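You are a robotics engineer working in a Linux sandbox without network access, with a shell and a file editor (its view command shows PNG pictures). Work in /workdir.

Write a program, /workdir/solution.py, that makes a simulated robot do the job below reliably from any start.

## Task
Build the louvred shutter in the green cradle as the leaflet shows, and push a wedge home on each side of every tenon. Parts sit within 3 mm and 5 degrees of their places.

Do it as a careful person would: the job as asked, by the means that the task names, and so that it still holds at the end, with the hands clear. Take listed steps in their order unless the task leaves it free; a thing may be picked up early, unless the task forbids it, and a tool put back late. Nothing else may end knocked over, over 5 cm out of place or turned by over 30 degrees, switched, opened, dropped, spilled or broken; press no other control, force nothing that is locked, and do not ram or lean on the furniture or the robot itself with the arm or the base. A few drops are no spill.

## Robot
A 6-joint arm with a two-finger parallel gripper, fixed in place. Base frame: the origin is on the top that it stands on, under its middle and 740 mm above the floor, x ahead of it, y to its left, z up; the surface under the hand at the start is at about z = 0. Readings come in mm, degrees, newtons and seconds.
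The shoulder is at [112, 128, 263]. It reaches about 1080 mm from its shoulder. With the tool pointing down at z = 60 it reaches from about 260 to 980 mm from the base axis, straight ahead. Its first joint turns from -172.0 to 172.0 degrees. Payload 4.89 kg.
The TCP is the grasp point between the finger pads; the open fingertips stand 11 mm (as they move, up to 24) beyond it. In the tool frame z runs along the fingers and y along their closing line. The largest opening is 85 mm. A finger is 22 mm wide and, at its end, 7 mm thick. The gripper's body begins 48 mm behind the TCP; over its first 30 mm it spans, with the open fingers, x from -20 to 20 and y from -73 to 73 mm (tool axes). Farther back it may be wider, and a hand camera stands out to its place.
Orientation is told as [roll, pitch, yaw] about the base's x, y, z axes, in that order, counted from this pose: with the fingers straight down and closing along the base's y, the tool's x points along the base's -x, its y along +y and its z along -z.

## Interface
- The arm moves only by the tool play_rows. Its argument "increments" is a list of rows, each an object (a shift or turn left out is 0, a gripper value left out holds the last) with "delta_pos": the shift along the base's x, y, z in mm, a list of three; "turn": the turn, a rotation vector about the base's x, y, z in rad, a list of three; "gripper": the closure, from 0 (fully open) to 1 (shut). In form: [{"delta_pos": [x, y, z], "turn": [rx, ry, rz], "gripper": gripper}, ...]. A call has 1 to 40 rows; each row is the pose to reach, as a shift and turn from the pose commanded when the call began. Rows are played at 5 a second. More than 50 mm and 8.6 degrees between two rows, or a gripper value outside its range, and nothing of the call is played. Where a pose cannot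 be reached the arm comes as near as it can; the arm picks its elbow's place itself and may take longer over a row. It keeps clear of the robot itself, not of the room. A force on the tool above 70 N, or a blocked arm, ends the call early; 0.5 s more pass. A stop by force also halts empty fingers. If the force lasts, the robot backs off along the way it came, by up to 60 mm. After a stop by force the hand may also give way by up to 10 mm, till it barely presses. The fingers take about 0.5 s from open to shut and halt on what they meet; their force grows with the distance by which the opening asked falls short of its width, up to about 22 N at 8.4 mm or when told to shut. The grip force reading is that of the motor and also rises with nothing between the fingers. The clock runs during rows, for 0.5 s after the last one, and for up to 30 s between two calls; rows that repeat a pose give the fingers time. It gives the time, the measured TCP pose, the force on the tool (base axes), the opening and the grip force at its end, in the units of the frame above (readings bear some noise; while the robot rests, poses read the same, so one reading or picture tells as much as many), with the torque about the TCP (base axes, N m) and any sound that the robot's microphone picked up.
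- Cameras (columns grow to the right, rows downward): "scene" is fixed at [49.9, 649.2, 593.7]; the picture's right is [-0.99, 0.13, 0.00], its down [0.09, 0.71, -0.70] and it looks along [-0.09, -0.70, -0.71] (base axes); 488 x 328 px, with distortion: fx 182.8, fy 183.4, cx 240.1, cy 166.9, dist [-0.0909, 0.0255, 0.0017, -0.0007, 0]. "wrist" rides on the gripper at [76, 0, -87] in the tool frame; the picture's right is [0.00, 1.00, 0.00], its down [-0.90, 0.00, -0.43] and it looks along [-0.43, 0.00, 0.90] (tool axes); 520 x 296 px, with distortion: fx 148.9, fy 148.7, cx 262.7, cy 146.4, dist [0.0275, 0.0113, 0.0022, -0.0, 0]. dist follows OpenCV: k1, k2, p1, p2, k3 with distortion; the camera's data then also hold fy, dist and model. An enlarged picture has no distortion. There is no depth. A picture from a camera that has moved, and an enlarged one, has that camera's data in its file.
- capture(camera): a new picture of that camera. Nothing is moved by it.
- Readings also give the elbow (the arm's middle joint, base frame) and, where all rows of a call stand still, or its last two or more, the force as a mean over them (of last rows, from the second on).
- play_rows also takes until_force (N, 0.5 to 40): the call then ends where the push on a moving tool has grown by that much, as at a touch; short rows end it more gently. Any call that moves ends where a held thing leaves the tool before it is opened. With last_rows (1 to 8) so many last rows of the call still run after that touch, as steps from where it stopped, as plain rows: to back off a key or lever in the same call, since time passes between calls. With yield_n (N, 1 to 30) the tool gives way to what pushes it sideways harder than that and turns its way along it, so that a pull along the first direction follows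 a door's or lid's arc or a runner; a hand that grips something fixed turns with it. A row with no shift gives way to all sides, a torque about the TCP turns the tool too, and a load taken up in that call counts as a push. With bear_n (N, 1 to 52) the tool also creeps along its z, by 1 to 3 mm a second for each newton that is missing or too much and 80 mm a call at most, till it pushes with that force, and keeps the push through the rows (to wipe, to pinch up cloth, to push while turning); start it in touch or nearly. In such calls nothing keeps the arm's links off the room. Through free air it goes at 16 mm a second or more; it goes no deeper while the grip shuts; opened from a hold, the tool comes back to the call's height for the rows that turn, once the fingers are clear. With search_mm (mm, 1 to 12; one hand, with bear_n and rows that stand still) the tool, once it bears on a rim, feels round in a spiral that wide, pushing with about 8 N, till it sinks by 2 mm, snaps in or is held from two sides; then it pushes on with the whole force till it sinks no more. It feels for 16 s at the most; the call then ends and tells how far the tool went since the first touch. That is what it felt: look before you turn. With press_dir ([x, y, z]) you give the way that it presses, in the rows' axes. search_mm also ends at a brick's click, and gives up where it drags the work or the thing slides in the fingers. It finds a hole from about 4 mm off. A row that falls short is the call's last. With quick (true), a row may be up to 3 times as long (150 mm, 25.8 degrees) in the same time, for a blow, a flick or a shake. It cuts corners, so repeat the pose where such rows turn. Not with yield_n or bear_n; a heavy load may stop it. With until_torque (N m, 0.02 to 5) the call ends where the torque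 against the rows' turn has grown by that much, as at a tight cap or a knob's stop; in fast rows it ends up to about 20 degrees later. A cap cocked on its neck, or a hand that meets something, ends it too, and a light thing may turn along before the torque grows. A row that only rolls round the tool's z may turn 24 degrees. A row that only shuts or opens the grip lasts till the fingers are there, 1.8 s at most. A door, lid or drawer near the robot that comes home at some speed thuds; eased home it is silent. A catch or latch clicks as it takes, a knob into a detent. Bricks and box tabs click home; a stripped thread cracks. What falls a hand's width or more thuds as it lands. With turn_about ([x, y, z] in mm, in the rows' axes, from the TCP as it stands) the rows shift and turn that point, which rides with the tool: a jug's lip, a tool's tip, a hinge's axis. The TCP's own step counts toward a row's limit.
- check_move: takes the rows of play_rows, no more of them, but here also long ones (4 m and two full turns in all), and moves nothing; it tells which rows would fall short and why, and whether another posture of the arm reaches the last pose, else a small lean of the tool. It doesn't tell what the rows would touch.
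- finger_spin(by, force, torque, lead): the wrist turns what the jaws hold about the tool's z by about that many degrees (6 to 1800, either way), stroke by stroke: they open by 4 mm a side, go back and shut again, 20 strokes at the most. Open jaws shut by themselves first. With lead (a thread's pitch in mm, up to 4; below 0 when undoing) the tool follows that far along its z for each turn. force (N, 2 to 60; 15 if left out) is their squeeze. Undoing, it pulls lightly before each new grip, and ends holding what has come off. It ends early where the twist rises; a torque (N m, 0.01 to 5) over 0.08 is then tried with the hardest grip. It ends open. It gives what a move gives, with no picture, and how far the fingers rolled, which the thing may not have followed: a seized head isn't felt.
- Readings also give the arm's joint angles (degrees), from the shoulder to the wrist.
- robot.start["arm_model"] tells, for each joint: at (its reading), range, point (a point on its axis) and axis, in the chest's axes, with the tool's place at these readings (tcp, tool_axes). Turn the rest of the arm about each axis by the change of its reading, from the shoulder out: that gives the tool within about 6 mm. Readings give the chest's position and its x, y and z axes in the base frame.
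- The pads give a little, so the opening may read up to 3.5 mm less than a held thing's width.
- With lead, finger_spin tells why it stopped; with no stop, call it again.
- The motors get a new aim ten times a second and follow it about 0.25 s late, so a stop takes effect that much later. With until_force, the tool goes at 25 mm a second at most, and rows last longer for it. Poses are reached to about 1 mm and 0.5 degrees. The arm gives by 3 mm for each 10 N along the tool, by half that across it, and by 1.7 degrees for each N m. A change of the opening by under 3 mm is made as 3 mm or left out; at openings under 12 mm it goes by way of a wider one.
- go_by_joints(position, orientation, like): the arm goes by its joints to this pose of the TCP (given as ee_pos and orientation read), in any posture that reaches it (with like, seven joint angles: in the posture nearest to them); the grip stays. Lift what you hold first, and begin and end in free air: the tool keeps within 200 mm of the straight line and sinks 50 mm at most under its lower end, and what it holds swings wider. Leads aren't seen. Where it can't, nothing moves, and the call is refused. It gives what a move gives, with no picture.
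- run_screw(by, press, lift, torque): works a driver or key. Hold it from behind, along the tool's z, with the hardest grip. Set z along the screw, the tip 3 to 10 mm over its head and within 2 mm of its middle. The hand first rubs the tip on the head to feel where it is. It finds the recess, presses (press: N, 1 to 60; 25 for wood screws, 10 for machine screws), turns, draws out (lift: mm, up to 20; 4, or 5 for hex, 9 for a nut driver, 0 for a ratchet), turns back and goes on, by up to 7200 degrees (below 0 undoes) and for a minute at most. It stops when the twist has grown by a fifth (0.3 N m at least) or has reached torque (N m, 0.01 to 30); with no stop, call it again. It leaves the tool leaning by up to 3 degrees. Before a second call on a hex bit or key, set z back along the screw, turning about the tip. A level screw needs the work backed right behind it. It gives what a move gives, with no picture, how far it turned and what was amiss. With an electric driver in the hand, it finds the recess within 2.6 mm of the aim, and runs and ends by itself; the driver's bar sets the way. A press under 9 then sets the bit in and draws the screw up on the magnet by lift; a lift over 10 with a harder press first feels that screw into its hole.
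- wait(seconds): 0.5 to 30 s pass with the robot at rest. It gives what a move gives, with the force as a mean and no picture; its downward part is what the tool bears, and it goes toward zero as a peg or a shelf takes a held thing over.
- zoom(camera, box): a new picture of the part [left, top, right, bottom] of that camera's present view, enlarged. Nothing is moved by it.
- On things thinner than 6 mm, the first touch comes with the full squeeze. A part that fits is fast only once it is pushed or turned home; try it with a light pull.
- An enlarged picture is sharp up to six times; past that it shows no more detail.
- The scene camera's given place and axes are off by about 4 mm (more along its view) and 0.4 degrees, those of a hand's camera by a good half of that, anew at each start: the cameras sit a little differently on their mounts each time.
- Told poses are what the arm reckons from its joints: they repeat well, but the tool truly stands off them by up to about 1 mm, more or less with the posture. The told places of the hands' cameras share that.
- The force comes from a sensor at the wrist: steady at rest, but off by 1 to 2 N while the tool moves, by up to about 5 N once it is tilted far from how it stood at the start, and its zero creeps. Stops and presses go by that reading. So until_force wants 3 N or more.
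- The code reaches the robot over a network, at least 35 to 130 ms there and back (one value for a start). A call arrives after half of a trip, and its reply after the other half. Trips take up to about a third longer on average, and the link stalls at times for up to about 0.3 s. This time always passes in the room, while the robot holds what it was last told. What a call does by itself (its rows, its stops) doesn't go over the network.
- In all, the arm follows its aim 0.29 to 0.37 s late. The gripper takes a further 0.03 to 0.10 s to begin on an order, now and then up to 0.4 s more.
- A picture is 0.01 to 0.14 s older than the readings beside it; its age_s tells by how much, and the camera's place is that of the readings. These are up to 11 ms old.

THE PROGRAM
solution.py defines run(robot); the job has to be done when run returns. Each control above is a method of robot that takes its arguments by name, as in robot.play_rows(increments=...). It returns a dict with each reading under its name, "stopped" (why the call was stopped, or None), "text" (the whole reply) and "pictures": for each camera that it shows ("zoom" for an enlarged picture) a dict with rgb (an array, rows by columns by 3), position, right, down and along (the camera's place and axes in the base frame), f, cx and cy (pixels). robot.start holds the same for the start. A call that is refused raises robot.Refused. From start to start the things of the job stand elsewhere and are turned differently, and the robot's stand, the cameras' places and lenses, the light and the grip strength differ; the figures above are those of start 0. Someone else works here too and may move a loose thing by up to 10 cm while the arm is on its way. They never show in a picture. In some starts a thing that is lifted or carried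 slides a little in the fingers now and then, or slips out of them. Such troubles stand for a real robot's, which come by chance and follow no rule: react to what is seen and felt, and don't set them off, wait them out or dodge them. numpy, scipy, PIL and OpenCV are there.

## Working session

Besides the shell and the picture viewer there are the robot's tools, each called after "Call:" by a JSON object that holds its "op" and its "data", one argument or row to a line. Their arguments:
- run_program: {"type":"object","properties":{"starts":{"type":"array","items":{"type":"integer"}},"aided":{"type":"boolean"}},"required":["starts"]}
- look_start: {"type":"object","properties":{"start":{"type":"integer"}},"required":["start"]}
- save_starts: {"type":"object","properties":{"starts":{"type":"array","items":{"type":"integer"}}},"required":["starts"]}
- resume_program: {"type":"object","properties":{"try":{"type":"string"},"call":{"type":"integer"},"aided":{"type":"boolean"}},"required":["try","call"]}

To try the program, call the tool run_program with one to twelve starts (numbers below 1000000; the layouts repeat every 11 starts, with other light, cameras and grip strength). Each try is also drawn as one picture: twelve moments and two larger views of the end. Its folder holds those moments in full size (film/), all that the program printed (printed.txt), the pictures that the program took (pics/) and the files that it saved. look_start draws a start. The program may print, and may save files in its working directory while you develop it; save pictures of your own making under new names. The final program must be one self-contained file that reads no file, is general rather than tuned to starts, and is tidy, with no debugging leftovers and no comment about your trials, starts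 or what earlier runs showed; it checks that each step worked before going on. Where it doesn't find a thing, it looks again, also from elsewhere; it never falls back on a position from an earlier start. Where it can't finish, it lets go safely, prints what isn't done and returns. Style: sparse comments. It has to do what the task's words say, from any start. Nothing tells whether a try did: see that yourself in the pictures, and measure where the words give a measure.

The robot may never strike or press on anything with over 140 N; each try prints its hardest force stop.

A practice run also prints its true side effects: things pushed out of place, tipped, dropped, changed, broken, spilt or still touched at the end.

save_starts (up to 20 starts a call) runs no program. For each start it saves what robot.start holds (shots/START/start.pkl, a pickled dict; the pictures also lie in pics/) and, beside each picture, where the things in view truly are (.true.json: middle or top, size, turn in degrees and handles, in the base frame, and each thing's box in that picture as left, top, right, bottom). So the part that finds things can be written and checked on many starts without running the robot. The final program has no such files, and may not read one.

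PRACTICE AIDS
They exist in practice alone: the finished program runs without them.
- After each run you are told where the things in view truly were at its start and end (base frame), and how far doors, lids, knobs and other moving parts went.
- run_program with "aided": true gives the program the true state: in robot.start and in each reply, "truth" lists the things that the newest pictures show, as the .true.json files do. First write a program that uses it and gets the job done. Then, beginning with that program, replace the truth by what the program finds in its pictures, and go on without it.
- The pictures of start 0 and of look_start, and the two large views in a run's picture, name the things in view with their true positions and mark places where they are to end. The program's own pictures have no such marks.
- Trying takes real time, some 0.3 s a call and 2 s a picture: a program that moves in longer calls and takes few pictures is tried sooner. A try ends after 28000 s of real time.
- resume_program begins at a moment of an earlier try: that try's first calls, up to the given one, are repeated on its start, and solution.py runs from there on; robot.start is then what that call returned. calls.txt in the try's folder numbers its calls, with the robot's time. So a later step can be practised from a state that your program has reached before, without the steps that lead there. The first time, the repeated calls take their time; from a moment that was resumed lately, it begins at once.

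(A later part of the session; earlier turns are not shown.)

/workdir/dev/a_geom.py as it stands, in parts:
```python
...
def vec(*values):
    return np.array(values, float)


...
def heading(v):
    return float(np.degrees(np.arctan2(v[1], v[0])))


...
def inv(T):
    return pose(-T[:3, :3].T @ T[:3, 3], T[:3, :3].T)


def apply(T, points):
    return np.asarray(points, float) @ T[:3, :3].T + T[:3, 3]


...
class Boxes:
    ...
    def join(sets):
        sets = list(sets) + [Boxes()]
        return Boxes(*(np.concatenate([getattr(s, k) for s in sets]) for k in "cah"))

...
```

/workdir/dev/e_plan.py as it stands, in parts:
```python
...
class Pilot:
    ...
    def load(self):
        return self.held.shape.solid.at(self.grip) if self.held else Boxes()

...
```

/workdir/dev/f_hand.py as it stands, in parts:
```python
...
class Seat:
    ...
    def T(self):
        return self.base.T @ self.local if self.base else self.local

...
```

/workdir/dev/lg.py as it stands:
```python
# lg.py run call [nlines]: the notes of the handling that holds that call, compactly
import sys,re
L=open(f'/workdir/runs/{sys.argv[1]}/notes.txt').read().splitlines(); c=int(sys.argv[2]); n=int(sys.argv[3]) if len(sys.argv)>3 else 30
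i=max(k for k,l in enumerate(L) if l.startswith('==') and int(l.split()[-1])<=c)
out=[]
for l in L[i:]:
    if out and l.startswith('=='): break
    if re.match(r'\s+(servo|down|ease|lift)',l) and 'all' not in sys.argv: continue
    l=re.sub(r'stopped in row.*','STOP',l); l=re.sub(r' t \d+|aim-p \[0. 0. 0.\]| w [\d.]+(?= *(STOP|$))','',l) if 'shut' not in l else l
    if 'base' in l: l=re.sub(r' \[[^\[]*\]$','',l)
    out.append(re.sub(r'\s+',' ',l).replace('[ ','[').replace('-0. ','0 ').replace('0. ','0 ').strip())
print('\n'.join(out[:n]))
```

```bash
cd /workdir/dev && cat > t47.py <<'E'
from lib import *
def handlings(run):
    R=pickle.load(open(f'/tmp/rec_{run}.pkl','rb')); H=[]
    for r in R:
        if r['tag']=='shut': H.append([r])
        elif H: H[-1].append(r)
    return H
RUNS=[os.path.basename(f)[4:-4] for f in sorted(glob.glob('/tmp/rec_*.pkl'))]
if __name__=='__main__':
  name=sys.argv[1]; foot=vec(0,0,-55.5 if name=='slat' else -66.5)
  for run in RUNS:
    print(run)
    for h in handlings(run):
        if h[0]['name']!=name: continue
        rims=[r for r in h if r['tag']=='rim']; ease=[r for r in h if r['tag']=='ease']
        if not rims or not ease or len(rims)>10: continue
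        e=ease[0]; G=rims[-1]['grip']; S=rims[-1]['goal']; f=lambda T:apply(inv(S)@T@G,foot)[:2]
        cam=(inv(S)@e['T'])[:3,0]; err=f(e['T']); yaw=heading((inv(S)@e['T']@G)[:3,0])
        print(f"  cam{cam[0]:+.0f}{cam[1]:+.0f} y{h[0]['pads'][1,3]:.0f} err {err[0]:.1f} {err[1]:.1f} {yaw:.1f} |",' '.join(f"{(f(r['T'])-err)[0]:.1f},{(f(r['T'])-err)[1]:.1f}"+(f"h{r['h']:.1f}" if r['h']>-4 else '') for r in rims))
E
python3 t47.py slat
```

```text
026_start21
  cam+0-1 y-0 err -0.5 0.2 0.1 | 0.2,-0.2
  cam+0-1 y-4 err -0.1 0.1 -0.0 | -0.3,-0.4
  cam+0-1 y-4 err -0.1 0.2 0.4 | -0.5,0.1h-0.8 0.3,-0.6
  cam-0-1 y-4 err 0.3 0.8 -0.2 | -0.0,-0.4h-0.9 -0.1,-0.7
  cam-0-1 y0 err 0.1 0.7 -0.4 | -0.0,-0.4
  cam-0-1 y-4 err 0.1 0.2 -0.1 | -0.2,-0.5
  cam-0-1 y-4 err 0.3 0.5 -0.2 | -0.0,-0.2
  cam+0+1 y4 err 0.0 -0.4 -0.3 | 0.0,0.9h-0.4 -0.3,0.3
026_start22
  cam+0+1 y0 err 0.5 1.3 -0.1 | 0.1,-0.4h1.1 -0.1,-0.6h0.3 -0.5,-0.3
  cam-0-1 y-4 err -0.8 0.4 0.2 | 0.6,-0.9h-0.6 0.2,-0.6h-0.9 0.6,-0.3h-1.0 0.9,-0.9h-0.6 0.8,-0.6h-0.7 0.1,-0.1
  cam+0-1 y-4 err 0.3 0.1 0.1 | -0.1,-0.0
  cam+0-1 y-4 err 0.1 -0.0 0.1 | 0.3,0.1
  cam-0+1 y0 err 0.2 1.0 0.2 | 0.1,-0.7h-0.7 0.2,-0.7h-0.5 -0.1,-0.3
  cam+0-1 y-4 err 0.2 0.1 0.1 | -0.4,0.1
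  cam+0-1 y-4 err 0.3 0.1 0.0 | -0.5,-0.1
  cam+0-1 y-4 err 0.1 -0.2 0.1 | -0.0,-0.1
029_start23
  cam-0-1 y-0 err -0.1 0.1 0.1 | 0.1,-0.1
  cam-0-1 y-4 err 0.8 0.1 -0.3 | -0.9,0.2h-0.9 -1.2,-0.1h-1.4 -0.8,0.6h-0.2 -1.4,-1.0h0.4 -0.5,0.4
  cam-0-1 y-4 err 0.3 0.2 -0.3 | 0.0,0.0
  cam-0-1 y-4 err -0.3 -0.1 -0.2 | 0.2,0.5h-1.5 -0.2,-0.1
  cam-0-1 y0 err -0.1 -0.2 -0.2 | 0.1,0.3h-0.9 0.3,-0.1
  cam+0-1 y-4 err 0.1 -1.1 0.3 | -0.1,1.2h-0.6 -0.2,1.3h-0.7 -0.5,2.1h0.2 0.1,-0.2
  cam+0-1 y-4 err 0.2 0.2 -0.0 | -0.0,-0.0
  cam+0+1 y4 err -0.1 0.2 -0.2 | -0.1,0.3
029_start25
  cam-0+1 y0 err 0.6 0.5 0.2 | -0.5,-0.5
  cam+0-1 y-4 err -0.2 -0.3 0.1 | 0.4,-0.3h1.1 0.0,0.1
  cam+0-1 y-4 err 0.4 -0.2 0.4 | -0.5,-0.2
  cam+0-1 y-4 err 0.3 -0.0 0.2 | -0.7,-0.2h-0.9 -0.8,-0.0
  cam-0+1 y0 err 0.4 0.3 0.1 | -0.0,-0.1
  cam+0-1 y-4 err 0.4 0.1 0.1 | -0.2,-0.3
  cam+0-1 y-4 err 0.4 0.2 0.3 | -0.5,-0.1
  cam+0-1 y-4 err 0.7 -0.5 0.0 | -0.3,0.1
029_start28
  cam+0-1 y-0 err -0.4 0.3 0.2 | -0.1,-0.6
  cam-0+1 y4 err -0.1 -0.3 -0.0 | 0.1,1.0
  cam-0-1 y-4 err -0.2 0.5 -0.3 | 0.0,-0.7h-1.2 -0.1,-0.5
  cam-0-1 y-4 err -0.1 0.3 -0.1 | -0.2,-0.1
  cam-0-1 y0 err -0.1 0.2 -0.3 | 0.2,-0.0
  cam+0-1 y-4 err 0.2 0.2 -0.1 | 0.0,0.3h-0.9 -0.1,-0.5
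  cam+0-1 y-4 err 0.0 -0.0 -0.0 | -0.2,-0.1
  cam-0-1 y-4 err -0.1 -0.3 -0.0 | 0.3,0.1
029_start30
  cam-0-1 y-0 err 0.0 -0.3 0.0 | -0.2,-0.3h-0.6 -0.1,-0.0
  cam-0-1 y-7 err -0.5 -0.7 -0.1 | 0.2,0.4h-1.2 0.6,0.4h-0.6 0.7,2.0h0.1 0.2,-0.2h-0.9 1.7,0.5h0.1 0.1,0.5h-0.6 1.2,2.5h0.1 0.0,-0.6
  cam+0-1 y-4 err 0.1 0.2 0.1 | -0.6,-0.1
  cam+0-1 y-4 err 0.1 -0.6 -0.1 | 0.2,-0.3h-1.4 -0.0,0.2
  cam+0+1 y0 err 0.1 -0.3 -0.1 | 0.3,0.5h-1.0 -0.5,0.2
  cam-0-1 y-4 err 0.0 -1.0 -0.1 | -0.4,0.4h-1.1 0.2,0.7h-0.7 -0.2,2.2h0.1 -0.2,0.2
  cam-0-1 y-4 err -1.0 -0.1 -0.1 | 1.0,-0.3h-0.9 1.0,-0.2h-0.6 0.5,1.0h0.2 0.9,-0.4h-1.1 2.3,-0.0h-0.0 0.2,-0.1
  cam-0-1 y-4 err 0.1 -0.2 -0.1 | 0.8,-0.2h0.1 -0.6,-0.0
029_start32
  cam+0-1 y-0 err 0.1 -0.0 0.0 | 0.0,0.6h-0.8 -0.4,0.0
  cam-0-1 y-4 err -0.5 -0.2 -0.1 | -0.0,-0.1
  cam-0-1 y-4 err -0.1 -0.1 -0.1 | 0.5,0.2h-0.8 -0.0,0.2
  cam+0-1 y-4 err 0.4 0.0 0.2 | 0.0,-0.5
  cam+0-1 y0 err 0.0 0.2 0.2 | 0.1,-0.4
  cam+0-1 y-4 err -0.1 0.1 0.3 | 0.1,-0.4
  cam+0-1 y-4 err 0.3 0.3 -0.1 | -0.1,-0.3
  cam-0+1 y4 err 0.2 0.2 0.3 | 0.1,-0.1h-0.5 -0.0,-0.0h-0.9 -0.0,0.4
```

```bash
cd /workdir/dev && python3 t47.py rail | grep h | cut -c1-170; python3 lg.py 029_start23 600 20 | cut -c1-100; python3 lg.py 029_start30 700 21| cut -c1-90;  python3 lg.py 029_start30 750 32| grep -v -E '^(hunt|inspect)' | cut -c1-90
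```

```text
  cam+1-0 y0 err -0.4 0.4 0.1 | -0.1,-0.4h1.2 -0.5,-0.4h0.5 -0.0,1.4h1.4 -0.2,-0.6h-0.3 1.9,-0.8h0.5 -0.0,0.1
  cam-1-0 y0 err -0.3 0.2 -0.1 | -0.0,-0.1h-1.5 0.0,-0.4
  cam-1-0 y0 err -0.4 -0.1 -0.1 | -0.2,0.6h-1.4 0.1,0.2
  cam-1-0 y0 err -0.1 -0.1 -0.0 | -2.0,0.1h-0.4 0.5,-0.1
  cam+1-0 y0 err -0.2 -0.5 0.0 | 0.0,0.7h-1.2 -0.4,0.6h-1.6 -0.1,0.5h-0.5 -0.2,-0.2
  cam+1+0 y0 err -0.6 -0.1 -0.0 | 0.5,0.1h-1.1 0.1,-0.2
  cam-1-0 y0 err -0.8 0.2 0.0 | -0.7,0.8h-1.4 -0.4,0.8h-1.1 1.5,1.7h0.2 1.7,-0.4h0.1 0.6,0.3h-0.5 0.2,0.1
  cam-1-0 y0 err -0.7 0.4 -0.1 | 0.7,-0.2h-1.2 1.1,-0.0
  cam-1-0 y0 err -1.1 -0.7 -0.1 | 0.0,1.0h-1.4 0.1,1.2h-1.1 -0.0,1.1h-1.4 0.8,-0.0h-0.4 2.1,0.4h0.7 0.2,0.6h-0.7 1.5,2.1h0.7 0.8,-0.4
== grasp wedge [187. 135. 16.] 27.0 38 0.0 8.6 [0 9. 12.] to [697. 201. 170.] call 569
pre wedge [0 0.8 -0.1][0.2 0.3 1.4] 0.74 40
shut t 867 aim-p [-0.2 -0.2 0 ] F [-1.9 0.8 -0.4] w 8.7
held [1.1 0.4 -0.1][0 -8.2 -0.1] 0.6 24 slid [0.8 0.4 4.6][-0.4 -3.8 0 ] 0.71
base [-0.3 0.7 0 ][0 0 0.] 0.86 22
rim h=-3.7 F [-2.8 1. 1.6] STOP
held [0.9 -0.2 -0.1][-1.2 -5.4 -0.3] 0.71 27 slid [0 -0.1 -2.9][-0.2 0.2 -0.3] 0.78
base [-0.3 1.2 0 ][0 0 0.] 0.83 17
rim h=-1.7 F [-2.5 0.7 1.6] STOP
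held [0.3 -0.2 0 ][-1.2 0.2 -0.1] 0.7 29 slid [0.3 -0.1 -1. ][-0.9 -4.1 0 ] 0.75
base [0 1.2 0 ][0 0 -0.] 0.87 8
rim h=-1.2 F [-2.9 0.5 2.2] STOP
held [0.4 0.1 0 ][-0.7 -4.1 0.3] 0.74 27 slid [0.1 0.1 -1. ][-0.7 -4.2 0.4] 0.74
base [0 1.3 0 ][0 0 -0.] 0.86 8
rim h=-1.0 F [-3.4 0.3 1.5] STOP
held [-0.2 0 0 ][0.5 2.4 0.1] 0.66 25 slid [-1.6 0.2 -3.4][0.1 1.8 0.4] 0.67
base [0 1.2 0 ][0 0 -0.] 0.86 9
rim h=-0.9 F [-2.6 0.5 1.3] STOP
held [-0.3 0 0 ][0 3.3 0.1] 0.74 27 slid [1.5 -0.1 3.4][-0.7 -6.8 0.1] 0.75
base [0 1.3 0 ][0 0 -0.1] 0.86 8
== grasp upper stile [30 479. 23.] 0.0 0 0 34 [0 0 0.] to [310 114. 149.] call 641
pre upper stile [-0.7 -0.1 0 ][0 0.3 0 ] 0.87 57
shut t 926 aim-p [0.8 -0.7 0.1] F [0.6 -0.3 -0.1] w 33.9
held [0.8 0.8 0 ][0 -0.1 -0.2] 0.76 34 slid [5.2 0.7 2.4][-0.1 -1.5 -0.3] 0.79
base [0 0.2 0 ][0 0 -0.] 0.86 49
held [0.1 0 0 ][0 -0.1 0.2] 0.8 32 slid [0.1 0 0 ][0 0 0.2] 0.8
base [-0.2 0.3 0 ][0 0 -0.1] 0.86 49
rim h=2.1 F [0.5 0.6 -0.7] STOP
held [1.1 0 0 ][0 -1.3 0 ] 0.82 32 slid [1.1 0 0.2][0 -1.6 0 ] 0.82
base [-0.4 0.2 0 ][0 0 -0.1] 0.86 49
rim h=2.0 F [0.2 -0.2 0.1] STOP
held [0.7 -0.1 0 ][0 -0.9 -0.1] 0.81 34 slid [0.8 -0.1 -0.2][0 -0.8 -0.1] 0.81
base [-0.2 0.1 0 ][0 0 -0.1] 0.86 47
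rim h=2.1 F [1.4 0.7 0.2] STOP
held [0.6 0 0 ][0 -1.3 0 ] 0.81 34 slid [0.6 0 0.1][0 -1.5 0 ] 0.81
base [-0.2 0 0 ][0 0 -0.1] 0.86 45
rim h=2.0 F [1.4 -0.5 0.3] STOP
held [0.7 0 0 ][0 -0.9 0 ] 0.81 34 slid [1. 0 -0.8][0 -0.5 0 ] 0.81
base [-0.1 0.1 0 ][0 0 -0.1] 0.86 45
rim h=1.8 F [1.2 0.6 0.7] STOP
held [0.8 0 0 ][0 -1.3 0 ] 0.81 33 slid [1.2 0 -1.1][0 -0.8 0 ] 0.82
== grasp upper stile [-8. 543. 15.] 0.0 0 0 34 [0 0 0.] to [310 114. 149.] call 726
pre upper stile [0.5 0 0 ][0 -0.5 -0.1] 0.87 57
shut t 1037 aim-p [0 0 0.] F [1.1 0.2 0.4] w 33.9 STOP
held [-0.2 0.9 0 ][0 0.3 -0.2] 0.82 34 slid [6.2 0.9 -0.1][-0.1 0.3 -0.2] 0.85
base [0 -0.1 0 ][0 0 -0.] 0.86 46
held [0.6 0 0 ][0 -0.1 0 ] 0.84 34 slid [0.7 0 -0.3][0 0.1 0 ] 0.84
base [0 -0.1 0 ][0 0 -0.] 0.86 47
rim h=-6.0 aim-p [0.4 0.1 0 ] F [0.7 0.3 -0.7]
in h=0.6 aim-p [0.4 0.1 -0.7] F [0.9 0.1 0.1]
bear h=0.5 aim-p [0.1 0 -5.2] F [-3.5 0.7 15.6]
bear h=1.3 aim-p [-0.2 0.1 -7.5] F [-2.4 -0.5 21.2]
bear h=1.5 aim-p [-0.2 0 -9.3] F [-3.7 0 26.9]
after [0.2 0.1 0 ][0 0 -0.1] 0.85 62
stile [-0.7 0.9 149. ][0 0 -0.1] 0.82
touch h=-1.4 F [0.8 0.2 0.7] STOP
touch h=-1.3 F [1. 0.4 1.1] STOP
-- state 758 done 13
!! Lost('the wedge is not where it was seen') call 783 None
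```

```bash
cd /workdir/runs && python3 - <<'E'
import pickle,numpy as np
L=pickle.load(open('029_start30/log.pkl','rb')); last=None
for k,(n,kw,r) in enumerate(L):
    if not isinstance(r,dict): continue
    if r.get('stopped') and 'as much as was asked' not in r['stopped']: print(k,n,kw.get('until_force'),len(kw.get('increments',[])),np.round(kw['increments'][-1]['delta_pos'],1),r['ee_pos'],r['orientation'],r['contact_force'],r['stopped'][:90])
    for x in r.get('truth') or []:
        if x['name']=='upper stile' and x['centre'][2]>140 and k>750 and (x['centre'],x['tilt'])!=last: last=x['centre'],x['tilt']; print('  truth',k,last)
for k in range(1098,len(L)):
    n,kw,r=L[k]; print(k,np.round(kw['increments'][-1]['delta_pos'],1),r['ee_pos'],r['orientation'],r['contact_force'])
E
grep -E 'touch|^-- state 1' 029_start30/notes.txt | tail -19 | cut -c1-70 | tr -s ' ' | tr '\n' ';'
```

```text
731 play_rows None 4 [0. 0. 0.] [-7.7, 542.5, 30.5] [-0.2, -0.6, -150.1] [1.1, 0.2, 0.4] stopped in row 1: the force on the tool passed its limit at 70 N (the readings are from af
  truth 751 ([311.0, 114.0, 149.0], 0)
  truth 886 ([312.0, 114.0, 149.0], 0)
  truth 889 ([311.0, 114.0, 149.0], 0)
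  truth 905 ([312.0, 114.0, 149.0], 0)
  truth 906 ([311.0, 114.0, 149.0], 0)
  truth 1052 ([312.0, 114.0, 149.0], 0)
  truth 1054 ([312.0, 115.0, 149.0], 0)
  truth 1055 ([313.0, 115.0, 149.0], 1)
  truth 1057 ([312.0, 114.0, 149.0], 0)
  truth 1063 ([312.0, 114.0, 149.0], 1)
  truth 1064 ([313.0, 115.0, 150.0], 1)
  truth 1067 ([312.0, 113.0, 149.0], 0)
  truth 1073 ([313.0, 113.0, 149.0], 0)
  truth 1076 ([312.0, 113.0, 149.0], 0)
  truth 1081 ([313.0, 113.0, 149.0], 0)
  truth 1084 ([313.0, 114.0, 149.0], 0)
  truth 1085 ([312.0, 113.0, 149.0], 0)
  truth 1090 ([313.0, 113.0, 149.0], 0)
  truth 1091 ([313.0, 113.0, 150.0], 1)
  truth 1092 ([314.0, 112.0, 152.0], 1)
  truth 1093 ([315.0, 112.0, 153.0], 2)
  truth 1095 ([312.0, 113.0, 153.0], 2)
  truth 1096 ([313.0, 113.0, 153.0], 1)
  truth 1097 ([312.0, 113.0, 153.0], 2)
  truth 1099 ([313.0, 113.0, 153.0], 1)
  truth 1101 ([314.0, 112.0, 153.0], 2)
  truth 1102 ([315.0, 112.0, 153.0], 2)
  truth 1105 ([312.0, 113.0, 153.0], 1)
  truth 1106 ([313.0, 113.0, 153.0], 1)
  truth 1107 ([312.0, 113.0, 153.0], 1)
1098 [-19.2  19.3  -2. ] [398.1, 27.2, 226.3] [0.0, -0.2, 45.2] [1.4, 0.1, -0.2]
1099 [  0.   0. -30.] [397.7, 27.3, 204.2] [0.0, -0.2, 45.2] [0.7, 1.3, 0.6]
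1100 [ 0.  0. -5.] [398.2, 26.9, 203.7] [-0.2, -0.2, 45.2] [0.6, 0.8, 10.0]
1101 [ 0.  0. -5.] [398.9, 26.3, 203.4] [-0.5, -0.3, 45.3] [-0.2, 0.7, 23.6]
1102 [ 0.  0. -5.] [400.2, 26.3, 203.4] [-0.7, -0.3, 45.3] [-2.3, 1.5, 37.4]
1103 [ 0.   0.  -4.2] [400.8, 25.7, 203.0] [-0.9, -0.4, 45.2] [-2.5, 1.5, 47.9]
1104 [ 0.  0. -2.] [400.5, 26.5, 203.1] [-0.9, -0.4, 45.2] [-3.3, 1.4, 53.3]
1105 [ 2.8 -0.8 24.1] [399.8, 26.1, 207.4] [-1.0, -0.4, 44.8] [1.0, -0.3, -0.1]
1106 [ 0.  0. -9.] [401.0, 26.0, 204.6] [-0.9, -0.4, 44.8] [1.3, 0.9, 1.1]
1107 [-2.7  0.6 24.2] [397.6, 26.9, 228.3] [-0.1, 0.0, 45.2] [2.0, 0.8, -0.5]
1108 [ 0.  0. 90.] [397.5, 26.9, 318.5] [-0.1, 0.0, 45.2] [0.8, -0.3, -0.5]
-- state 1049 done 19; touch h=-1.2 t 1498 aim-p [0. 0. 0.] F [0.8 0.4 1.1] w 0.0 stopped; retouch h=-1.3 t 1508 aim-p [0. 0. 0.] F [ 1.2 -0.2 1.3] w 0.0 st;-- state 1059 done 19; touch h=-1.7 t 1516 aim-p [0. 0. 0.] F [0.9 0.4 0.5] w 0.0 stopped; retouch h=-2.6 t 1526 aim-p [0. 0. 0.] F [1.1 0.1 0.4] w 0.0 stopp;-- state 1069 done 19; touch h=-1.2 t 1534 aim-p [0. 0. 0.] F [1.5 0.1 0.5] w 0.0 stopped; retouch h=-1.3 t 1542 aim-p [0. 0. 0.] F [0.9 0.8 0.4] w 0.0 stopp;-- state 1078 done 19; touch h=-1.2 t 1549 aim-p [0. 0. 0.] F [ 0.7 -0.1 0.8] w 0.0 stop; retouch h=-1.2 t 1558 aim-p [0. 0. 0.] F [ 1. -0.1 0.7] w 0.0 st;-- state 1087 done 19; touch h=-1.3 t 1566 aim-p [0. 0. 0.] F [1.8 0.3 0.6] w 0.0 stopped; retouch h=-0.9 t 1576 aim-p [0. 0. 0.] F [ 0.4 -0.1 0.6] w 0.0 st;-- state 1097 done 19; touch h=-0.6 t 1583 aim-p [0. 0. 0.] F [0.7 1.3 0.6] w 0.0 stopped; retouch h=-0.2 t 1593 aim-p [0. 0. 0.] F [1.3 0.9 1.1] w 0.0 stopp;-- state 1107 done 19;
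```

```bash
cd /workdir/dev; ls; wc -l a_geom.py b_arm.py c_kit.py c_parts.py d_fit.py d_find.py e_plan.py e_scout.py f_hand.py g_job.py y_dev.py z_log.py; cat mk.sh; cat f_hand.py
```

```text
a_geom.py
b_arm.py
ba.py
base0.py
c_kit.py
c_parts.py
cal014.pkl
cal014b.pkl
ck.py
d_find.py
d_fit.py
dbg.py
dry.py
e1.py
e10.py
e11.py
e12.py
e13.py
e14.py
e2.py
e3.py
e4.py
e5.py
e6.py
e7.py
e8.py
e9.py
e_plan.py
e_scout.py
f_hand.old
f_hand.py
fake.py
g_job.old
g_job.py
insp.pkl
lg.py
lib.py
mk.sh
mounts.pkl
off.py
replay.py
rp.py
sm.py
sol024.py
sv.py
t1.py
t10.py
t11.py
t12.py
t13.py
t14.py
t15.py
t16.py
t17.py
t18.py
t19.py
t2.py
t20.py
t21.py
t22.py
t23.py
t24.py
t25.py
t26.py
t27.py
t28.py
t29.py
t3.py
t30.py
t31.py
t32.py
t33.py
t34.py
t35.py
t36.py
t37.py
t38.py
t39.py
t4.py
t40.py
t41.py
t42.py
t43.py
t44.py
t45.py
t46.py
t47.py
t5.py
t6.py
t7.py
t8.py
t9.py
truths.py
w_world.py
worlds.pkl
y_dev.py
z_log.py
  244 a_geom.py
  133 b_arm.py
   64 c_kit.py
  132 c_parts.py
  152 d_fit.py
  171 d_find.py
  163 e_plan.py
  234 e_scout.py
  329 f_hand.py
  257 g_job.py
   19 y_dev.py
   25 z_log.py
 1923 total
#!/bin/bash
# mk.sh extra...  -> solution.py with logger
cd /workdir/dev; cat a_geom.py b_arm.py c_kit.py c_parts.py d_fit.py d_find.py e_plan.py e_scout.py f_hand.py g_job.py y_dev.py "$@" z_log.py > ../solution.py; python3 -m py_compile ../solution.py && echo built
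# ---------------------------------------------------------------- picking and fitting parts


class Seat:
    """Where a part goes: its pose on the first of the marks, and how far it sinks below the rim on its way."""

    def __init__(self, marks, local, depth=0, push=0, hover=(0, 0, 0)):
        self.marks, self.base = marks, marks[0] if marks else None
        self.local, self.depth, self.push, self.hover = local, depth, push, vec(*hover)

    @property
    def T(self):
        return self.base.T @ self.local if self.base else self.local

    def both_ways(self):
        return [self, Seat(self.marks, self.local @ level(0, 0, 0, 180), self.depth, self.push, self.hover)]


class Fitter(Scout):
    NUDGES = [(0, 0), (0, 0), (0, 0.9), (0, -0.9), (0.9, 0), (-0.9, 0), (0.8, 1.6), (-0.8, -1.6), (-1.6, 0.8), (1.6, -0.8)]

    def __init__(self, arm):
        super().__init__(arm)
        self.grasp, self.failed = None, []

    def room_at(self, T, widths, obstacles, way):
        """The least slack of the hand at a pose and on the way out of it."""
        least = MARGIN
        for d in way:
            q = joints_for(shifted(T, d))
            for width in widths if not norm(d) else widths[:1]:
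                least = min(least, self.slack(q, hand_boxes(width), obstacles))
                if least < 0.5:
                    return least
        return least

    def holds_of(self, part):
        """The grasps that can take the part as it lies: (cost, its pose, grasp, opening)."""
        obstacles, found = self.obstacles(part), []
        for turn, grasp in itertools.product(part.shape.turns, part.shape.grasps):
            T = part.T @ turn @ grasp.pick
            if T[2, 2] > -0.5 or abs((part.T @ grasp.tool)[2, 1]) > 0.3 or joints_for(T) is None:
                continue
            for gap in (18, 9):
                way = [0 * Z, -15 * T[:3, 2], -45 * T[:3, 2], 30 * Z]
                room = self.room_at(T, (grasp.width + gap, grasp.width), obstacles, way)
                if room >= 0.5:
                    cost = grasp.cost + 18 - gap + 3 * max(0, 5 - room) + 20 * self.failed.count(grasp)
                    found.append((cost, part.T @ turn, grasp, grasp.width + gap))
                    break
        return sorted(found, key=lambda hold: hold[0])

    def choose(self, part, seats, holds):
        """The best hold that also serves one of the seats: (cost, hold, seat), or None."""
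        obstacles, bulk, best = self.obstacles(part), self.bulk(part), (np.inf, None, None)
        for hold in holds:
            cost, T, grasp, _ = hold
            for rank, seat in enumerate(seats):
                if cost + rank / 4 >= best[0]:
                    break
                tool = seat.T @ grasp.tool
                q = joints_for(tool)
                if q is None or tool[2, 2] > -0.5 or abs(tool[2, 1]) > 0.1:
                    continue
                way = [0 * Z, 20 * Z, (seat.depth + 30) * Z + seat.hover, 15 * Z - 40 * tool[:3, 2]]
                room = self.room_at(tool, (grasp.width + 9, grasp.width), obstacles, way)
                if room < 0.5:
                    continue
                low = part.shape.solid.at(seat.T).corners().reshape(-1, 3)
                low = low[low[:, 2] < low[:, 2].min() + 1] + (seat.depth + 4) * Z
                hidden = bulk.hide((tool @ LENS)[:3, 3] + (seat.depth + 4) * Z, low).mean()
                twist = abs(q[5] - joints_for(T @ grasp.pick)[5])
                total = cost + rank / 4 + 3 * max(0, 6 - room) + 25 * hidden + twist / 40
                if total < best[0]:
                    best = total, hold, seat
        return best if best[1] else None

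    def drags(self, part):
        """Ways to draw a lying part along under the shut fingertips: (cost, the tool's first pose, the shift)."""
        obstacles, tips = self.obstacles(part), finger_boxes(0).corners().reshape(-1, 3)
        top = vec(*part.place[:2], part.solid.corners()[..., 2].max() - 1.5)
        bearing = heading(min(self.boards(), key=lambda board: norm(board.place - top)).T[:3, 0])
        presses, found = [], []
        for yaw, pitch, roll in itertools.product(range(0, 360, 45), *[[0] + both(15, 28, 40)] * 2):
            R = tool_turn(bearing + yaw, pitch, roll)
            low = tips @ R.T
            low = low[low[:, 2] < low[:, 2].min() + 0.1].mean(0)
            for side in [0] + both(3, 6) if not pitch * roll else []:
                T = pose(top - low + side * unit(R[:, 0] * (1, 1, 0)), R)
                if self.room_at(T, [0], obstacles, [0 * Z, 25 * Z]) >= 1:
                    presses.append((abs(pitch) + abs(roll) + 2 * abs(side), T))
                    break
        presses.sort(key=lambda press: press[0])
        for way in range(0, 360, 15):
            d, able = rot(Z, bearing + way) @ X, presses
            for length in range(15, 151, 15):
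                moved = part.shape.solid.at(shifted(part.T, length * d + 2 * Z))
                if moved.gap(obstacles, 1) < 0.3 or self.floor(part.place + length * d) != self.floor(part.place):
                    break
                while able and self.room_at(able[0][1], [0], obstacles, [length * d, length * d / 2]) < 1:
                    able = able[1:]
                if able and length % 30 == 0:
                    found.append((able[0][0] + length / 3 - 2 * moved.gap(self.bulk(part), 15), able[0][1], length * d))
        return sorted(found, key=lambda drag: drag[0])

    def line(self, goal, step, opening=None, **options):
        return self.arm.play(between(self.arm.aim, goal, step, 3), opening, **options)

    def rise(self, by, step, **options):
        return self.line(shifted(self.arm.aim, by * Z), step, **options)

    def touch(self, depth):
        """Feels downward; True if something was met."""
        self.rise(-depth, 1.5, until_force=4)
        return bool(self.arm.stopped)

    def bear(self, force, depth):
        """Pushes downward, giving way by the depth at most; True once the force is reached."""
        arm, start = self.arm, self.arm.T[2, 3]
        for _ in range(16):
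            if arm.force[2] > force or start - arm.T[2, 3] > depth:
                break
            if not self.rise(-np.clip((force - arm.force[2]) / 3, 2, 5), 1.3):
                return False
            self.st('bear', start - arm.T[2, 3])
        return arm.force[2] > force

    def drag(self, part, first, shift):
        arm = self.arm
        self.travel(shifted(first, 25 * Z), 0)
        self.check_place(part)
        self.line(shifted(first, 6 * Z), 6, until_force=5)
        part.sure = False
        if self.touch(10):
            count = int(np.ceil(norm(shift) / 12))
            for k in range(count + 1):
                self.line(shifted(arm.aim, shift / count * (k > 0) + np.clip((arm.force[2] - 7) / 4, -1.5, 1.5) * Z), 3)
                self.st('drag')
                if norm(arm.force[:2]) > 14:
                    break
            part.T = shifted(part.T, (arm.T - first)[:3, 3] * (1, 1, 0))
        self.rise(25, 8)

    def check_place(self, part):
        """Makes sure, from where the hand is, that the part still lies as it did."""
        picture = self.arm.picture(part.solid.corners(), 1.3)
        fit = Fit(part.shape, part.T, [picture], resting(part.T, 2.5, 3, 0.1, 0.6), self.bulk(part))
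        say('pre', part.name, fm(inv(part.T) @ fit.T), round(fit.support, 2), fit.count)
        if fit.count > 10 and fit.support < 0.42:
            raise Lost(part, "is not where it was")
        part.T = fit.T

    def check_hold(self):
        if abs(self.arm.width + 1 - self.grasp.width) > 4.5 or self.arm.squeeze < 8:
            part, self.held = self.held, None
            part.T = self.arm.T @ self.grip
            raise Lost(part, "is not in the fingers")

    def reach_down(self, part, grasp, opening):
        """Brings the open fingers round the part; gives the tool's pose that belongs to the grasp."""
        arm, tool = self.arm, part.T @ grasp.pick
        lowest = [finger_boxes(width).at(tool).corners()[..., 2].min() for width in (opening, grasp.width)]
        floor = self.floor(part.place)
        low = lowest[1] - floor < 3
        goal = shifted(tool, 2.5 * Z * low)
        self.line(shifted(goal, -38 * tool[:3, 2]), 10)
        if not self.line(goal, 4, until_force=7):
            left = (goal[:3, 3] - arm.T[:3, 3]) @ tool[:3, 2]
            self.line(shifted(arm.T, Z if left < 2.5 else -45 * tool[:3, 2]), 10)
            if left >= 2.5:
                raise Lost(part, "is not where the fingers went")
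        if low and self.touch(5.5 + lowest[0] - floor):
            # A thin part is taken with the fingertips just off the surface, whose height is felt.
            tool = shifted(tool, (arm.T[2, 3] - tool[2, 3] + lowest[0] - floor) * Z)
            self.st('floor', tool[2, 3] - goal[2, 3] + 2.5)
            self.rise(lowest[0] - lowest[1] + 1.0, 2)
        return tool

    def pick(self, part, hold):
        arm = self.arm
        _, part.T, grasp, opening = hold
        tool = part.T @ grasp.pick
        self.failed.append(grasp)
        self.travel(shifted(tool, -45 * tool[:3, 2]), opening)
        self.failed.pop()
        self.check_place(part)
        self.failed.append(grasp)
        tool = self.reach_down(part, grasp, opening)
        self.st('down')
        arm.play([arm.aim] * 4, 0)
        self.st('shut')
        self.held, self.grasp = part, grasp
        off = inv(tool) @ arm.T
        self.grip = inv(grasp.tool @ pose(off[:3, 3] * (1, 0, 1)))
        self.check_hold()
        self.failed.pop()
        self.rise(20, 4, until_force=14)
        self.st('lift')
        self.check_hold()
        if self.room_at(arm.aim, [arm.width], self.obstacles(), [25 * Z]) > 1:
            self.rise(25, 12)
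            self.check_hold()

    def sight(self, seat, goal, doubt=1.0):
        """Finds the held part and its base in one picture; gives the part's goal as that picture has it."""
        arm, part = self.arm, self.held
        self.check_hold()
        corners = part.shape.solid.at(arm.T @ self.grip).corners().reshape(-1, 3)
        mouth = apply(seat.T, part.shape.foot + seat.depth * Z + ring(30, 24, 0))
        picture = arm.picture(np.vstack([corners, mouth]))
        T, bulk = picture.tool @ self.grip, self.bulk()
        pads = T @ self.grasp.pads
        fit = Fit(part.shape, T, [picture], freedom(pads, (1.5, 1, 0), (0.5, 2, 0.8)), bulk)
        slid = Fit(part.shape, T, [picture], freedom(pads, (4, 1, 4), (0.5, 5, 0.8)), bulk)
        say('  held', fm(inv(pads) @ fit.T @ inv(T) @ pads), round(fit.support, 2), fit.count, 'slid', fm(inv(pads) @ slid.T @ inv(T) @ pads), round(slid.support, 2))
        if part.shape is not WEDGE and slid.support - fit.support > 0.07 - 0.035 * min(2, abs(slid.T[2, 3] - T[2, 3]) - 0.5):
            fit = slid
        self.grip, part.T = inv(picture.tool) @ fit.T, fit.T
        if not seat.base:
            return goal
        marks, frame = Shape(), goal @ inv(seat.local)
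        for thing in seat.marks:
            marks.include(thing.shape, inv(seat.base.T) @ thing.T)
        fit = Fit(marks, frame, [picture], resting(goal, doubt, 0.2 * doubt), self.bulk(*seat.marks) + part.solid, doubt >= 1)
        say('  base', fm(inv(seat.T) @ fit.T @ seat.local), round(fit.support, 2), fit.count, fit.doubt)
        return fit.T @ seat.local if fit.support > 0.5 and fit.count > 15 else goal

    def servo(self, goal):
        """Brings the held part's foot to the goal. The joints stick, so each try takes a short run-up."""
        arm, foot = self.arm, self.held.shape.foot
        tool = goal @ inv(self.grip)
        side = unit(cross(Z, tool[:3, 3] - SHOULDER))
        for k in range(5):
            arm.play([shifted(tool, 2 * (-1) ** k * side + 3 * Z)] * 2 + [tool])
            miss = apply(goal, foot) - apply(arm.T @ self.grip, foot)
            say('  servo', miss, round(apart(arm.T, tool)[1], 2))
            if norm(miss[:2]) < 0.3 + 0.05 * k and abs(miss[2]) < 1 or arm.force[2] > 3.5:
                break
            arm.aim = shifted(arm.aim, -miss * (0.5 if norm(miss) < 1.2 else 0.9))

    def height_over(self, goal):
        foot = self.held.shape.foot
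        return (apply(self.arm.T @ self.grip, foot) - apply(goal, foot))[2]

    def insert(self, seat):
        """Lines the held part up by sight and lowers it by feel; where it meets the rim, it tries anew."""
        arm, part = self.arm, self.held
        hover = shifted(seat.T, (seat.depth + 30) * Z + seat.hover)
        self.travel(hover @ inv(self.grip))
        for k, nudge in enumerate(self.NUDGES):
            if k == 0 or part.shape is WEDGE:
                self.line(hover @ inv(self.grip), 12)
                goal = self.sight(seat, seat.T)
                if seat.hover[2]:
                    self.servo(shifted(goal, (seat.depth + 24 + seat.hover[2]) * Z))
                self.line(shifted(goal, (seat.depth + 6) * Z) @ inv(self.grip), 5, until_force=4)
            if part.shape is not WEDGE:
                goal = self.sight(seat, goal, 0.4)
            if self.height_over(goal) < seat.depth + 8 and not arm.stopped or k:
                self.servo(shifted(goal @ pose((*nudge, 0)), (seat.depth + 3) * Z))
                self.line(shifted(arm.aim, -9 * Z), 1.2, until_force=4)
            above = self.height_over(goal) - seat.depth
            self.st('rim', above)
            if above < -4 and self.press_in(seat, goal):
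                part.T = seat.T
                return
            if -4 < above < 9 and part.shape is not UPPER:
                # The foot stands on the rim, which tells how far the part has slid in the fingers.
                self.grip = self.grip @ pose((0, 0, np.clip(above, -1, 0.5) - above))
            self.line(shifted(arm.T, max(4, seat.depth + 5 - self.height_over(goal)) * Z), 3)
        raise Trouble(f"the {part.name} does not go in")

    def press_in(self, seat, goal):
        self.rise(-self.height_over(goal), 2, until_force=6)
        self.st('in', self.height_over(goal))
        if seat.push:
            self.bear(seat.push, self.height_over(goal) + 4)
        self.check_hold()
        return not seat.push or self.height_over(goal) < 4.5

    def set_down(self, seat):
        arm, part = self.arm, self.held
        self.travel(shifted(seat.T, 30 * Z) @ inv(self.grip))
        self.sight(seat, seat.T)
        self.line(shifted(seat.T, 6 * Z) @ inv(self.grip), 5, until_force=5)
        self.touch(16)
        self.st('set', self.height_over(seat.T))
        part.T, part.sure = seat.T, False

    def release(self):
        arm = self.arm
        self.rise(arm.T[2, 3] - arm.aim[2, 3] + 0.3, 2)
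        self.st('ease')
        arm.play([arm.aim] * 3, self.grasp.width + 9)
        self.held = None
        self.line(shifted(arm.aim, -16 * arm.aim[:3, 2]), 5)
        self.line(shifted(arm.aim, -24 * arm.aim[:3, 2] + 15 * Z), 15)

    def tip_poses(self, top):
        """The tool's poses with the shut fingertips on a point of the shutter, the best first."""
        obstacles, options = self.obstacles(), []
        for yaw, pitch in itertools.product(range(0, 360, 90), [0] + both(8, 16)):
            R = tool_turn(heading(self.cradle.T[:3, 0]) + yaw, pitch)
            T = pose(top - tip_reach(0) * R[:, 2] + 6 * abs(R[2, 0]) * Z, R)
            if self.room_at(T, [0], obstacles, [12 * Z, 30 * Z]) > 4:
                twist = abs(joints_for(shifted(T, 12 * Z))[5] - self.arm.q[5])
                options.append((abs(pitch) + 4 * (yaw % 180 == 0) + twist / 60, T))
        if not options:
            raise Trouble("no room to press")
        return [T for _, T in sorted(options, key=lambda option: option[0])]

    def press(self, top, force, unless_below=-np.inf):
        """Presses on a point with the shut fingertips; gives how far above the point they are then stopped."""
        arm = self.arm
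        for T in self.tip_poses(top)[:3]:
            self.travel(shifted(T, 22 * Z), 0)
            height = arm.T[2, 3] - T[2, 3] if self.touch(30) else None
            self.st('touch', height)
            done = height is None or height < unless_below or self.bear(force, 18)
            if done and arm.force[2] > 10:
                self.line(shifted(arm.T, 4 * Z), 4)
                height = arm.T[2, 3] - T[2, 3] if self.touch(9) else None
                self.st('retouch', height)
            self.line(shifted(T, 24 * Z), 10)
            if done:
                return height
        raise Trouble("the push could not be made")
```

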